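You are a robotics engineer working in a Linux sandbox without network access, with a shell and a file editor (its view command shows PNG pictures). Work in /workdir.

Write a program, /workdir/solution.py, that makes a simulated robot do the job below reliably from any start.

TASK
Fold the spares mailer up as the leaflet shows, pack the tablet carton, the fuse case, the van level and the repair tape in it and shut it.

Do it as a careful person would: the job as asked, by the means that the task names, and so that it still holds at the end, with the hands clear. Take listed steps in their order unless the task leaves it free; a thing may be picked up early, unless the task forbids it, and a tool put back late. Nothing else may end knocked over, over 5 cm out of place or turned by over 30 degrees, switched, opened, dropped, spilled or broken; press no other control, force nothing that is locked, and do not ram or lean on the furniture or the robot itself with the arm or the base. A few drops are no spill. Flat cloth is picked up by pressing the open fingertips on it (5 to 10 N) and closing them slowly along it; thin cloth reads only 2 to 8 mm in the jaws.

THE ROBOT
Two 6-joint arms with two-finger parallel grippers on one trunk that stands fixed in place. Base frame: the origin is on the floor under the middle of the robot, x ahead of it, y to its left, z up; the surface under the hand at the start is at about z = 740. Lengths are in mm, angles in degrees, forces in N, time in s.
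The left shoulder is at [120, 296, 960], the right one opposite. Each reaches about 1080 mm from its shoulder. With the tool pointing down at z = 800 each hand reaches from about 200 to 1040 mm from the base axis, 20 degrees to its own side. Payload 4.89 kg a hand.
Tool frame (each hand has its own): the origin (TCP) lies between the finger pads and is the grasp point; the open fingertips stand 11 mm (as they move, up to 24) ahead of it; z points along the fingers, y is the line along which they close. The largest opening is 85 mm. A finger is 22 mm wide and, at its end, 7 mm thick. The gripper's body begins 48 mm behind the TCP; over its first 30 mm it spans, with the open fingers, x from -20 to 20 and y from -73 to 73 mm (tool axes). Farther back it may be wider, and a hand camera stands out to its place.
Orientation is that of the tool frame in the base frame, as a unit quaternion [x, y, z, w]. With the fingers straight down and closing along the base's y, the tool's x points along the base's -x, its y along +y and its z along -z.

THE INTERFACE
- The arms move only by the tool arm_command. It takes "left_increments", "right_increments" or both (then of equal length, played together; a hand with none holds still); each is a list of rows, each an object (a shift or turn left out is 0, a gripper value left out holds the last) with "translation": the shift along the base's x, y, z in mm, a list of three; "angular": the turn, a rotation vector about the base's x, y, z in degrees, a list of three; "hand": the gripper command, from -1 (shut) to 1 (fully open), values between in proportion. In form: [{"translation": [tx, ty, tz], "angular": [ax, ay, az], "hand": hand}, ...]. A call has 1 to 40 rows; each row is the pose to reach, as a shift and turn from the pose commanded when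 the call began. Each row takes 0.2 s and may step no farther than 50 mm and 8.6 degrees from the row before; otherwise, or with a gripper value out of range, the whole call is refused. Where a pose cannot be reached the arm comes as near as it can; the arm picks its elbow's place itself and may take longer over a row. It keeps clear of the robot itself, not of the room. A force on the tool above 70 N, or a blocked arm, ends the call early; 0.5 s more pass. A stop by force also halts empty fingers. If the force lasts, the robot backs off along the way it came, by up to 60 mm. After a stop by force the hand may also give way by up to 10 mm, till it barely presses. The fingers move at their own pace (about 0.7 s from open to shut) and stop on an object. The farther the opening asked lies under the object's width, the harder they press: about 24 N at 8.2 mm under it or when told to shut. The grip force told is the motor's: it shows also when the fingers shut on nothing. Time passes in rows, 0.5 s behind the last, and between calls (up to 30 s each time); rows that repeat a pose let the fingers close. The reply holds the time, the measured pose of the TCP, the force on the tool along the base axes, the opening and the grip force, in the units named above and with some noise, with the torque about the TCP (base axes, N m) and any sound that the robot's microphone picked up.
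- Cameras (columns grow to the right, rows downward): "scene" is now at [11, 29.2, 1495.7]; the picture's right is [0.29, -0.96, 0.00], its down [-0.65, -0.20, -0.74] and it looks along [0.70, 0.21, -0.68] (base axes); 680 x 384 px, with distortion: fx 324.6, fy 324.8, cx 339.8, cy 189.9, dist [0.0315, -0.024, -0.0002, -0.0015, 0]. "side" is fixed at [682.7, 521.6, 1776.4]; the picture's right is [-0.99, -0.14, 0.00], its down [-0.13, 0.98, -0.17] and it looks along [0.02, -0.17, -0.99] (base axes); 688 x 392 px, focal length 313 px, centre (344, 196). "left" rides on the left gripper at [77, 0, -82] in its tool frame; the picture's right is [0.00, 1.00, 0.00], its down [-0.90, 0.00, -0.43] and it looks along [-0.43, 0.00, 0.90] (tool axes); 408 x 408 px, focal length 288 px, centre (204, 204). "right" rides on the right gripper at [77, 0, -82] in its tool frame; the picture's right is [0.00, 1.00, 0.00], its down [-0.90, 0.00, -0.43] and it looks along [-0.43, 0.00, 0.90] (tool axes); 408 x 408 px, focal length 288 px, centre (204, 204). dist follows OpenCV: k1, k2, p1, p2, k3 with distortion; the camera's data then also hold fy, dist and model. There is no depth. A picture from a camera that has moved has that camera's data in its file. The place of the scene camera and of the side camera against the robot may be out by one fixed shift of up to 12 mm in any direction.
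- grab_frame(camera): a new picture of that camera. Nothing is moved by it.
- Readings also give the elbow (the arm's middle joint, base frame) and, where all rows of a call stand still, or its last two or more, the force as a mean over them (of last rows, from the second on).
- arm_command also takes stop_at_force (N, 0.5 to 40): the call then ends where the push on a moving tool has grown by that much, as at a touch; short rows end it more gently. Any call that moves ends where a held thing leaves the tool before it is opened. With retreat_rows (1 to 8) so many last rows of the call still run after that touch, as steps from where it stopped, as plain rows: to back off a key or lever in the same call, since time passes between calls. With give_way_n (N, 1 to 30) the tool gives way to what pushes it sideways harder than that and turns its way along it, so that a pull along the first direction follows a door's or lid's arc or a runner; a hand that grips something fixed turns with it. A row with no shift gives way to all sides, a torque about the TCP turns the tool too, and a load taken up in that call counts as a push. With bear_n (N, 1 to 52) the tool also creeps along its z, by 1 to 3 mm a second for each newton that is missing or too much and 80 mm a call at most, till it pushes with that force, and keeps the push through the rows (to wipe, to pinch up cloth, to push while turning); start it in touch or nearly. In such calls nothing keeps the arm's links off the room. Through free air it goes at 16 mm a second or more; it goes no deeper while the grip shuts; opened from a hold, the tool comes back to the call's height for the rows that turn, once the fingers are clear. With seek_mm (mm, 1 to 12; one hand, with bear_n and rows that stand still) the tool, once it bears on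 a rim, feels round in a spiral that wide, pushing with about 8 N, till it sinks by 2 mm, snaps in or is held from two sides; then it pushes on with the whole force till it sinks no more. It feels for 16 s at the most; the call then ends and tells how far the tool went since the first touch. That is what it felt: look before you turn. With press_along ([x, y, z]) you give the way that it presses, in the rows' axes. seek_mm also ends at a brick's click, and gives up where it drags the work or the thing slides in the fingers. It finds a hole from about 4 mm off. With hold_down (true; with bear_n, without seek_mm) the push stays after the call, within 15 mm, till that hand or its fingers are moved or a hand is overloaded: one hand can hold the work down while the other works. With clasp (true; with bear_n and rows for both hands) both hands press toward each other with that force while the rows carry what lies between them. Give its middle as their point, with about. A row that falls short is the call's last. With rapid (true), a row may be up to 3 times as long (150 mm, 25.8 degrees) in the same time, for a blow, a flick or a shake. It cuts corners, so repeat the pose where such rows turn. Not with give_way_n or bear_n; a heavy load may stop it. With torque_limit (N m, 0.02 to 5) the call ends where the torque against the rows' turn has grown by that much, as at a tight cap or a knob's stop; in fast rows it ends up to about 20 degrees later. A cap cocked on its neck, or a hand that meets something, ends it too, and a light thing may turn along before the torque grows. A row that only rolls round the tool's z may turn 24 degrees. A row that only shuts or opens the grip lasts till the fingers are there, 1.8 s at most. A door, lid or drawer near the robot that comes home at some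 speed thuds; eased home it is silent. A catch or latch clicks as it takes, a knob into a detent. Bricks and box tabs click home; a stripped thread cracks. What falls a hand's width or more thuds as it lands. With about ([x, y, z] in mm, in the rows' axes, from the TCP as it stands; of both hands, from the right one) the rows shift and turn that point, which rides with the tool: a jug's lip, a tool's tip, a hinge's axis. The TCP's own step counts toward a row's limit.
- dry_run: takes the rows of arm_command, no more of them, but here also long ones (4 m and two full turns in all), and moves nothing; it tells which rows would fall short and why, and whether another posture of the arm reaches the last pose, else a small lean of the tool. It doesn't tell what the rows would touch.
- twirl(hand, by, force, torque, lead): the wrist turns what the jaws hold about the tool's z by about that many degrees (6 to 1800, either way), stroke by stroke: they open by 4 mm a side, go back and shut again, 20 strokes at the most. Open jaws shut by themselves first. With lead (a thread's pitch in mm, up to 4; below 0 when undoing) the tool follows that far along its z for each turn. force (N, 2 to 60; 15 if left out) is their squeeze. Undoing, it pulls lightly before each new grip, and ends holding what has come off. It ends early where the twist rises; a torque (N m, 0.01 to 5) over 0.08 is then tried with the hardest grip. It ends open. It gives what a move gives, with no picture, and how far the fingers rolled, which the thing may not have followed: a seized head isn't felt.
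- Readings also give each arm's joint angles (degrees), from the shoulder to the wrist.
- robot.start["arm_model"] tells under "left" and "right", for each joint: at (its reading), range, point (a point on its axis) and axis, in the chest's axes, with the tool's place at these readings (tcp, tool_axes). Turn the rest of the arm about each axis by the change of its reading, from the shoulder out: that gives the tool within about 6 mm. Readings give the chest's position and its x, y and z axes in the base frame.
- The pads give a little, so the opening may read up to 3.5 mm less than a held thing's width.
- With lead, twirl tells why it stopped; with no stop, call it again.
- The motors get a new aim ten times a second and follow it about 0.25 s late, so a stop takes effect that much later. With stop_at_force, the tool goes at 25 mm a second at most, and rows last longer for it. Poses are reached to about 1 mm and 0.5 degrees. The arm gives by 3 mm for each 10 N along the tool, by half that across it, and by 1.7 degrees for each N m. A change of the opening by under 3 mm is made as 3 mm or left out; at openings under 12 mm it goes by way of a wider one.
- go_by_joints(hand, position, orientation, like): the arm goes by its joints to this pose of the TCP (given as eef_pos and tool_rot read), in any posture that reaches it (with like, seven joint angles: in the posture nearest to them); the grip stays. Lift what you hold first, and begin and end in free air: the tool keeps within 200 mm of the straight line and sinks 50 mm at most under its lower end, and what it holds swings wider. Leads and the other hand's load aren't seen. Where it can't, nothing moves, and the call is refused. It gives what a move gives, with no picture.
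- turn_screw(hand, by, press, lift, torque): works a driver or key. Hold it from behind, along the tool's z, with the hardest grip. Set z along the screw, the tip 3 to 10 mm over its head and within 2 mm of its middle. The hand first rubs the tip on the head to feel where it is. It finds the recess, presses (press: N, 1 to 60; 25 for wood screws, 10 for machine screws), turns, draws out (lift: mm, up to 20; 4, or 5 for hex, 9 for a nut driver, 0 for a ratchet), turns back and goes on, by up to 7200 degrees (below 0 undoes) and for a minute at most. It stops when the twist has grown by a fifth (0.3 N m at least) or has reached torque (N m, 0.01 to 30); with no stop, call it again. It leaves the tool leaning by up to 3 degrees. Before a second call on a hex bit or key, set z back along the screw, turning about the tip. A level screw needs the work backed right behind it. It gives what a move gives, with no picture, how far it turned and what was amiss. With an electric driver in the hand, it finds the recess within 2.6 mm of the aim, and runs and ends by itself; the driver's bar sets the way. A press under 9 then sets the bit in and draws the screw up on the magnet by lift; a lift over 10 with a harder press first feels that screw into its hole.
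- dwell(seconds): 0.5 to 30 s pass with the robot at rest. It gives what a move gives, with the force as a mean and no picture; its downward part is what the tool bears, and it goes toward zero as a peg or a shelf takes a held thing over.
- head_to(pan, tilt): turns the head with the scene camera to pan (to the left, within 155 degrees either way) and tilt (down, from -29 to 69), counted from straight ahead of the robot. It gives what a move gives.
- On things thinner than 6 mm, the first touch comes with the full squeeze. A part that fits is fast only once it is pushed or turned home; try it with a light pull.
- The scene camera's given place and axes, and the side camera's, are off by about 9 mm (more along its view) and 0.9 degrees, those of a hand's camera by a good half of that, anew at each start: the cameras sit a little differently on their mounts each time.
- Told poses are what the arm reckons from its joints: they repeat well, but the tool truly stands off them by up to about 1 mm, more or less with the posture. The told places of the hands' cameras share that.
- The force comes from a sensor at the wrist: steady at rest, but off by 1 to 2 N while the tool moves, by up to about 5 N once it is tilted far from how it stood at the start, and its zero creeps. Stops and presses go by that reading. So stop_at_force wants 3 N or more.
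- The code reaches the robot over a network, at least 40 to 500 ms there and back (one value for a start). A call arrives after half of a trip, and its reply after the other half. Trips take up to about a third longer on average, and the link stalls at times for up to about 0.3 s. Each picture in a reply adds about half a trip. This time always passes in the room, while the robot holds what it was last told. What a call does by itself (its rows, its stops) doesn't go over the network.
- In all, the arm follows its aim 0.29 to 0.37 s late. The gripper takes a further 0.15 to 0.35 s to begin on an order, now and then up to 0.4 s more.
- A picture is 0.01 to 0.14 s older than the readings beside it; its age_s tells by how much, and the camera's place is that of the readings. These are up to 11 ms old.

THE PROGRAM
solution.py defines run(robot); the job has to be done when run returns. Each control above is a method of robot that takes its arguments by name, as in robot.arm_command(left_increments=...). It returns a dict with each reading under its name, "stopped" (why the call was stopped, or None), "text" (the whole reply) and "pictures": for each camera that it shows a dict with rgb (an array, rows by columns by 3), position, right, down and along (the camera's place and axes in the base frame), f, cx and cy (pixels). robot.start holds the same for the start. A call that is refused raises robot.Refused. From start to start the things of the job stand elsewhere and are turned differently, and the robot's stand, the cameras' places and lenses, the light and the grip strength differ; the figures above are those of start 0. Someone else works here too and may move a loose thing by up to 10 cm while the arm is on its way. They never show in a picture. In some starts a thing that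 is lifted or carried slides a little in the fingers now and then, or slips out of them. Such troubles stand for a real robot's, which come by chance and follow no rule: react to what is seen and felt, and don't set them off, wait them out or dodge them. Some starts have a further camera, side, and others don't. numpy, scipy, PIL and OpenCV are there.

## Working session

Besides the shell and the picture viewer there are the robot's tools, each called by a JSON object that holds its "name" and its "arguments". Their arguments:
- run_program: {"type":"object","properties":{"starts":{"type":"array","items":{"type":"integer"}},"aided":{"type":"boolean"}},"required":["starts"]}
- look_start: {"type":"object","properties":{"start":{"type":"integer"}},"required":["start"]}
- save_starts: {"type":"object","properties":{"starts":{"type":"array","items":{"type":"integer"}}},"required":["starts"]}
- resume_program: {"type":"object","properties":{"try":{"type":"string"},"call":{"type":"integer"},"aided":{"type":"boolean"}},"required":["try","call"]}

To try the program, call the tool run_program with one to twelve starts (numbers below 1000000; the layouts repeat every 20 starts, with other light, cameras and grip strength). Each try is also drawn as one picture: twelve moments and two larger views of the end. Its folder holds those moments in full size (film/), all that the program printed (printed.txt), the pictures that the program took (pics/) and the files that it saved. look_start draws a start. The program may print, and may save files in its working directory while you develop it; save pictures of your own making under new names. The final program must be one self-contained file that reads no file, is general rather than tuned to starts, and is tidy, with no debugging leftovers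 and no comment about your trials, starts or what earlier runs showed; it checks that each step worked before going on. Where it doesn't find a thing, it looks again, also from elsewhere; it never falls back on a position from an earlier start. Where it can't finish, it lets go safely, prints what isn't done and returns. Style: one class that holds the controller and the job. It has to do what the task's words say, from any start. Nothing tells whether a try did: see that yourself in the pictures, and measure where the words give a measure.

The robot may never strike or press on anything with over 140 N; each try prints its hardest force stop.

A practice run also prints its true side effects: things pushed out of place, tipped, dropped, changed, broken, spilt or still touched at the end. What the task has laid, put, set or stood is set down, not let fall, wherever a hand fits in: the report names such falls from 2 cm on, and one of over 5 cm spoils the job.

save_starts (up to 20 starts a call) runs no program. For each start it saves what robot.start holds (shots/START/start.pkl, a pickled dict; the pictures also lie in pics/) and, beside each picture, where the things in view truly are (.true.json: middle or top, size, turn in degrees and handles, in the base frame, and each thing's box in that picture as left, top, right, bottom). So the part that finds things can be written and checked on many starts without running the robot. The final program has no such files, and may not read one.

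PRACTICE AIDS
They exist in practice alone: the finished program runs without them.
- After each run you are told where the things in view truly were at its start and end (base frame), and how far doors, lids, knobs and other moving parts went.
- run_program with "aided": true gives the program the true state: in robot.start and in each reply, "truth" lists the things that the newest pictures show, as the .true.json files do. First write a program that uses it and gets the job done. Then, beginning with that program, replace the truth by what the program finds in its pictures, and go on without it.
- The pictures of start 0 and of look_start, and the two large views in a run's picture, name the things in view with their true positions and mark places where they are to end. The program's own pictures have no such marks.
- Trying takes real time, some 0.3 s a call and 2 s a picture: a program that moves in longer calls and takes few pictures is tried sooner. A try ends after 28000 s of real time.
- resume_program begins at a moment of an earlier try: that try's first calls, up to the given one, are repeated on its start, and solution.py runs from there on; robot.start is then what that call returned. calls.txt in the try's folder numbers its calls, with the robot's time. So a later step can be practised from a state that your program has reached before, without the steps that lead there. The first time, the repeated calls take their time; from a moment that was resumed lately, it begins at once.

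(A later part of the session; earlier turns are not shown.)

```bash
cd /workdir/runs; grep -h "side 3\|side 41\|click\|squeezed" 018_start0/log.txt 018_start4/log.txt 016_start17/log.txt 017*/log.txt | sed 's/off \[[^]]*\]//; s/ [lr][fb]e=[0-9]*//g' | cut -c1-190; grep -h "flap\|lid \|straddled\|released\|later" 020_start4/log.txt | sed 's/ [lr]\([fb]e\|ow\|iw\|wt\)=[0-9]*//g' | cut -c1-170
```

```text
114 t250 side 33:  0 tilt 0 rwt=74 riw=107 row=90 | L [ 2. -4. 15.] 3.2 R [-3. -1. 12.] 9.6
   TEXT 115 heard: click, click
116 t252 side 37:  0 tilt 0 riw=100 row=90 rwt=80 lwt=1 | L [ 2. -4. 15.] 3.2 R [-2. -1. 19.] 9.6
118 t254 side 39:  0 tilt 0 riw=100 row=90 rwt=80 lwt=1 | L [ 4. -4. 14.] 3.2 R [-3. -2. 26.] 9.6
120 t256 side 41:  0 tilt 0 riw=100 row=90 rwt=80 lwt=1 | L [ 3. -4. 14.] 3.2 R [2. 0. 5.] 9.6
121 t256 squeezed:  0 tilt 0 riw=100 row=90 rwt=80 lwt=1 | L [ 3. -4. 14.] 3.2 R [2. 0. 5.] 9.6
140 t294 side 33:  0 tilt 0 riw=100 row=90 lwt=76 liw=94 rwt=81 low=89 | L [-0. -3. 11.] 15.9 R [-1.  6. 10.] 9.6
142 t296 side 37:  0 tilt 0 riw=100 row=90 liw=96 lwt=75 rwt=81 low=89 | L [-5. -0. 26.] 15.7 R [0. 6. 9.] 9.6
144 t297 side 39:  0 tilt 0 liw=97 riw=100 row=90 low=89 rwt=81 lwt=75 | L [-3. -3. 27.] 15.7 R [0. 6. 6.] 9.6
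146 t298 side 41:  0 tilt 0 liw=104 riw=100 row=90 low=90 rwt=81 lwt=71 | L [ 2. -3.  6.] 13.6 R [-1.  6.  9.] 9.6
147 t298 squeezed:  0 tilt 0 liw=109 riw=100 row=90 low=90 rwt=81 lwt=71 | L [ 2. -3.  6.] 13.6 R [-1.  6.  9.] 9.6
   TEXT 170 heard: click, click
217 t422 flap squeezed:  -1 tilt 27 lwt=81 tuck=69 low=90 liw=99 lid=2 front=90 back=89 | L [ 3. -1.  2.] 0.0 R [-0. -0.  0.] 8.1
233 t456 flap squeezed:  -7 tilt 22 lw=-2 lwt=81 low=90 liw=99 front=90 rwt=81 riw=99 | L [ 2. -1.  1.] 13.9 R [-0. -1.  0.] 0.0
250 t501 flap squeezed:  -2 tilt 20 front=87 liw=99 lwt=81 rwt=81 low=90 row=90 riw=99 | L [1. 0. 6.] 52.5 R [-1. -0. -0.] 13.6
114 t285 side 33:  0 tilt 0 rwt=71 riw=109 row=90 lwt=1 | L [ 0. -3. 13.] 3.2 R [-3.  1. 14.] 9.4
   TEXT 115 heard: click, click
116 t288 side 37:  0 tilt 0 rwt=80 riw=100 row=90 | L [ 1. -3. 12.] 3.2 R [-5. -1. 26.] 9.7
118 t290 side 39:  0 tilt 0 riw=99 rwt=81 row=90 lwt=1 | L [ 1. -2. 12.] 3.2 R [-5. -1. 29.] 9.7
120 t292 side 41:  0 tilt 0 riw=99 rwt=81 row=90 lwt=1 | L [ 1. -3. 12.] 3.2 R [1. 2. 8.] 9.7
121 t292 squeezed:  0 tilt 0 riw=99 rwt=81 row=90 lwt=1 | L [ 1. -3. 12.] 3.2 R [1. 2. 8.] 9.7
140 t335 side 33:  0 tilt 0 lwt=71 riw=99 rwt=82 row=90 liw=109 low=90 | L [-2.  1. 12.] 9.4 R [-0.  0. 13.] 9.7
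   TEXT 141 heard: click, click
142 t338 side 37:  0 tilt 0 lwt=80 riw=99 rwt=82 row=90 liw=100 low=90 | L [-6.  2. 30.] 9.7 R [ 1.  1. 10.] 9.7
144 t340 side 39:  0 tilt 0 riw=99 lwt=81 liw=99 rwt=82 row=90 low=90 | L [-7.  3. 34.] 9.7 R [2. 1. 8.] 9.7
146 t342 side 41:  0 tilt 0 riw=99 lwt=82 liw=99 row=90 rwt=82 low=90 | L [ 0.  2. 15.] 9.7 R [0. 0. 9.] 9.7
147 t342 squeezed:  0 tilt 0 riw=99 lwt=82 liw=99 row=90 rwt=82 low=90 | L [ 0.  2. 15.] 9.7 R [0. 0. 9.] 9.7
215 t488 flap squeezed:  1 tilt 1 tuck=146 lid=3 lwt=82 liw=98 low=90 back=89 | L [ 7. -0.  0.] 2.9 R [-8. -4. 18.] 15.5
231 t525 flap squeezed:  -11 tilt 3 front=91 lw=10 lwt=82 low=90 liw=97 riw=98 rwt=82 row=90 | L [17. 19.  0.] 17.6 R [-15. -20.  10.] 6.8
248 t565 flap squeezed:  0 tilt 0 front=90 liw=97 lwt=82 low=90 back=90 lid=8 riw=98 | L [-2. -1. 38.] 0.0 R [-1. -1. -1.] 14.4
98 t248 squeezed:  0 tilt 0 rwt=70 riw=110 row=90 rw=1 lwt=1 | L [-2.  0.  0.] 3.2 R [0. 1. 0.] 9.1
125 t304 squeezed:  0 tilt 0 rwt=68 lwt=69 liw=111 riw=112 low=90 row=90 | L [-0. -3. -0.] 9.1 R [0. 2. 3.] 9.1
84 t196 side 33:  0 tilt 0 rwt=71 riw=109 row=90 lwt=1 | L [ 2. -4. 16.] 3.2 R [ 1.  2. -0.] 9.3
86 t197 side 35:  0 tilt 0 rwt=71 riw=109 row=90 lwt=1 | L [ 3. -4. 15.] 3.2 R [-1.  0.  5.] 9.3
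88 t199 side 37:  0 tilt 0 rwt=71 riw=109 row=90 lwt=1 | L [ 2. -4. 15.] 3.2 R [-2.  0. 10.] 9.3
90 t200 side 39:  0 tilt 0 rwt=72 riw=108 row=90 lwt=1 | L [ 2. -3. 15.] 3.2 R [-3. -1. 14.] 9.3
91 t200 squeezed:  0 tilt 0 rwt=72 riw=108 row=90 lwt=1 | L [ 2. -3. 15.] 3.2 R [-3. -1. 14.] 9.3
   TEXT 107 heard: click, click
110 t238 side 33:  0 tilt 0 rwt=80 lwt=71 liw=109 riw=101 low=90 row=90 | L [ 2. -0. -0.] 9.3 R [-2.  3. 14.] 9.6
112 t239 side 35:  0 tilt 0 rwt=80 lwt=71 liw=109 riw=101 low=90 row=90 | L [1. 0. 4.] 9.3 R [-2.  3. 14.] 9.6
114 t241 side 37:  0 tilt 0 rwt=80 lwt=71 liw=109 riw=101 row=90 low=90 | L [-1.  1. 10.] 9.3 R [-1.  3. 13.] 9.6
116 t242 side 39:  0 tilt 0 rwt=80 lwt=71 liw=109 riw=101 low=90 row=90 | L [-1.  1. 14.] 9.3 R [-0.  3. 13.] 9.6
117 t242 squeezed:  0 tilt 0 rwt=80 lwt=71 liw=109 riw=101 low=90 row=90 | L [-1.  1. 14.] 9.3 R [-0.  3. 13.] 9.6
84 t221 side 33:  0 tilt 0 rwt=71 riw=109 row=90 lwt=1 | L [-0. -3. 21.] 3.2 R [0. 5. 0.] 9.4
86 t223 side 35:  0 tilt 0 rwt=71 riw=109 row=90 lwt=1 | L [-1. -2. 22.] 3.2 R [0. 3. 4.] 9.4
88 t225 side 37:  0 tilt 0 rwt=71 riw=109 row=90 lwt=1 | L [-0. -2. 20.] 3.2 R [-1.  2.  9.] 9.4
90 t227 side 39:  0 tilt 0 rwt=72 riw=109 row=90 lwt=1 | L [ 1. -3. 19.] 3.2 R [-4.  1. 14.] 9.4
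91 t227 squeezed:  0 tilt 0 rwt=72 riw=108 row=90 lwt=1 | L [ 1. -3. 19.] 3.2 R [-4.  1. 14.] 9.4
110 t272 side 33:  0 tilt 0 liw=110 rwt=74 low=90 riw=106 lwt=70 row=90 | L [ 1. -3. -1.] 9.4 R [-0. -1. 16.] 9.4
112 t274 side 35:  0 tilt 0 liw=110 rwt=74 low=90 riw=106 lwt=71 row=90 | L [-1. -3.  2.] 9.4 R [-0. -0. 15.] 9.4
114 t276 side 37:  0 tilt 0 liw=110 rwt=74 low=90 riw=106 lwt=71 row=90 | L [ 0. -2.  8.] 9.4 R [ 0.  1. 13.] 9.4
116 t278 side 39:  0 tilt 0 liw=109 rwt=75 low=90 riw=106 lwt=71 row=90 | L [-2. -2. 12.] 9.4 R [ 1.  0. 16.] 9.4
117 t278 squeezed:  0 tilt 0 liw=109 rwt=75 low=90 riw=106 lwt=71 row=90 | L [-2. -2. 12.] 9.4 R [ 1.  0. 16.] 9.4
55 t475 lid pinched: off [-0. -1.  1.] 0 tilt 0 back=90 front=89 | L [ 0. -1.  0.] 2.9 R [-0. -1. -1.] 0.0
58 t483 flap begun: off [-1. -1.  1.] -1 tilt 0 tuck=18 lid=2 back=90 front=89 | L [-3. -1.  1.] 3.2 R [ 4. -1.  4.] 32.0
60 t486 flap half: off [-1. -1.  2.] -1 tilt 0 tuck=50 back=90 front=89 | L [-0. -2.  1.] 3.2 R [ 1. -1.  6.] 51.1
63 t494 flap squeezed: off [1. 3. 2.] 2 tilt 0 tuck=75 lid=-3 back=90 front=89 | L [14. -2.  1.] 4.0 R [-14.  -2.  14.] 44.6
65 t497 flap free: off [0. 1. 1.] 1 tilt 0 tuck=42 back=90 front=89 | L [ 2. -1.  0.] 2.9 R [-0. -1. -1.] 47.2
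74 t516 flap begun: off [-0. -1.  2.] 0 tilt 1 front=91 lw=19 back=91 | L [3. 0. 0.] 27.7 R [-2. -2. 12.] 2.9
76 t519 flap half: off [-0. -1.  2.] 0 tilt 1 lw=94 front=91 lid=3 | L [2. 2. 0.] 47.9 R [-1. -2. 10.] 2.9
79 t528 flap squeezed: off [0. 0. 1.] 0 tilt 0 lw=156 front=90 | L [0. 0. 1.] 14.8 R [-0. -2.  9.] 2.9
81 t531 flap free: off [0. 0. 1.] 0 tilt 0 front=90 lw=90 back=90 | L [ 0. -2.  0.] 46.8 R [-1. -2. 12.] 2.9
91 t556 flap begun: off [-0. -2.  2.] 0 tilt 1 front=91 rw=20 back=91 lw=90 | L [-3.  2. 15.] 2.9 R [ 0. -2. -0.] 27.7
93 t560 flap half: off [-0. -2.  2.] 0 tilt 0 rw=92 front=91 lid=2 back=91 | L [-1.  2. 11.] 2.9 R [-0. -3. -1.] 47.5
96 t569 flap squeezed: off [-0. -1.  1.] 0 tilt 0 rw=156 front=90 lid=-1 tuck=42 | L [-0.  2. 11.] 3.2 R [-2. -2. -1.] 14.8
98 t572 flap free: off [-0. -1.  1.] 0 tilt 0 front=90 rw=90 back=90 lw=90 | L [-2.  2. 15.] 3.2 R [-1. -0. -1.] 47.2
106 t590 straddled: off [0. 0. 2.] 0 tilt 0 tuck=106 lid=3 rw=90 lw=90 back=90 front=90 | L [ 0. -0.  1.] 0.0 R [-2. -0.  8.] 35.3
109 t594 lid 70: off [0. 0. 1.] 0 tilt 0 tuck=112 lid=15 rw=90 lw=90 back=91 front=90 | L [ 0. -0.  1.] 0.0 R [-0.  1.  4.] 35.3
112 t599 lid 50: off [-0. -2.  1.] 0 tilt 0 tuck=118 lid=34 rw=90 lw=90 front=90 back=91 | L [ 0. -1.  1.] 0.0 R [0. 0. 2.] 33.8
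115 t602 lid 35: off [-0. -2.  1.] 0 tilt 0 tuck=118 lid=51 front=90 rw=90 lw=90 back=91 | L [ 0. -0.  1.] 0.0 R [-2. -1.  2.] 33.5
118 t605 lid 22: off [0. 0. 1.] 0 tilt 0 tuck=116 lid=65 front=90 rw=90 lw=90 back=91 | L [ 0. -1.  1.] 0.0 R [-3. -1.  0.] 33.5
121 t611 lid down: off [0. 0. 1.] 0 tilt 0 tuck=94 front=89 lid=85 rw=90 lw=90 back=91 | L [ 0. -0.  1.] 0.0 R [-1. -0.  2.] 65.9
125 t618 lid pressed: off [0. 0. 1.] 0 tilt 0 front=89 tuck=88 lid=91 rw=90 lw=90 back=91 | L [ 0. -0.  1.] 0.0 R [ 1. -1.  9.] 67.3
128 t623 released: off [0. 0. 1.] 0 tilt 0 rw=90 lid=91 front=89 tuck=88 back=91 lw=90 | L [ 0. -0.  1.] 0.0 R [-1. -0. -1.] 0.0
132 t645 later: off [0. 0. 1.] 0 tilt 0 rw=90 lid=91 front=89 tuck=88 back=91 lw=90 | L [ 0. -0.  1.] 0.0 R [-0. -0. -1.] 0.0
```

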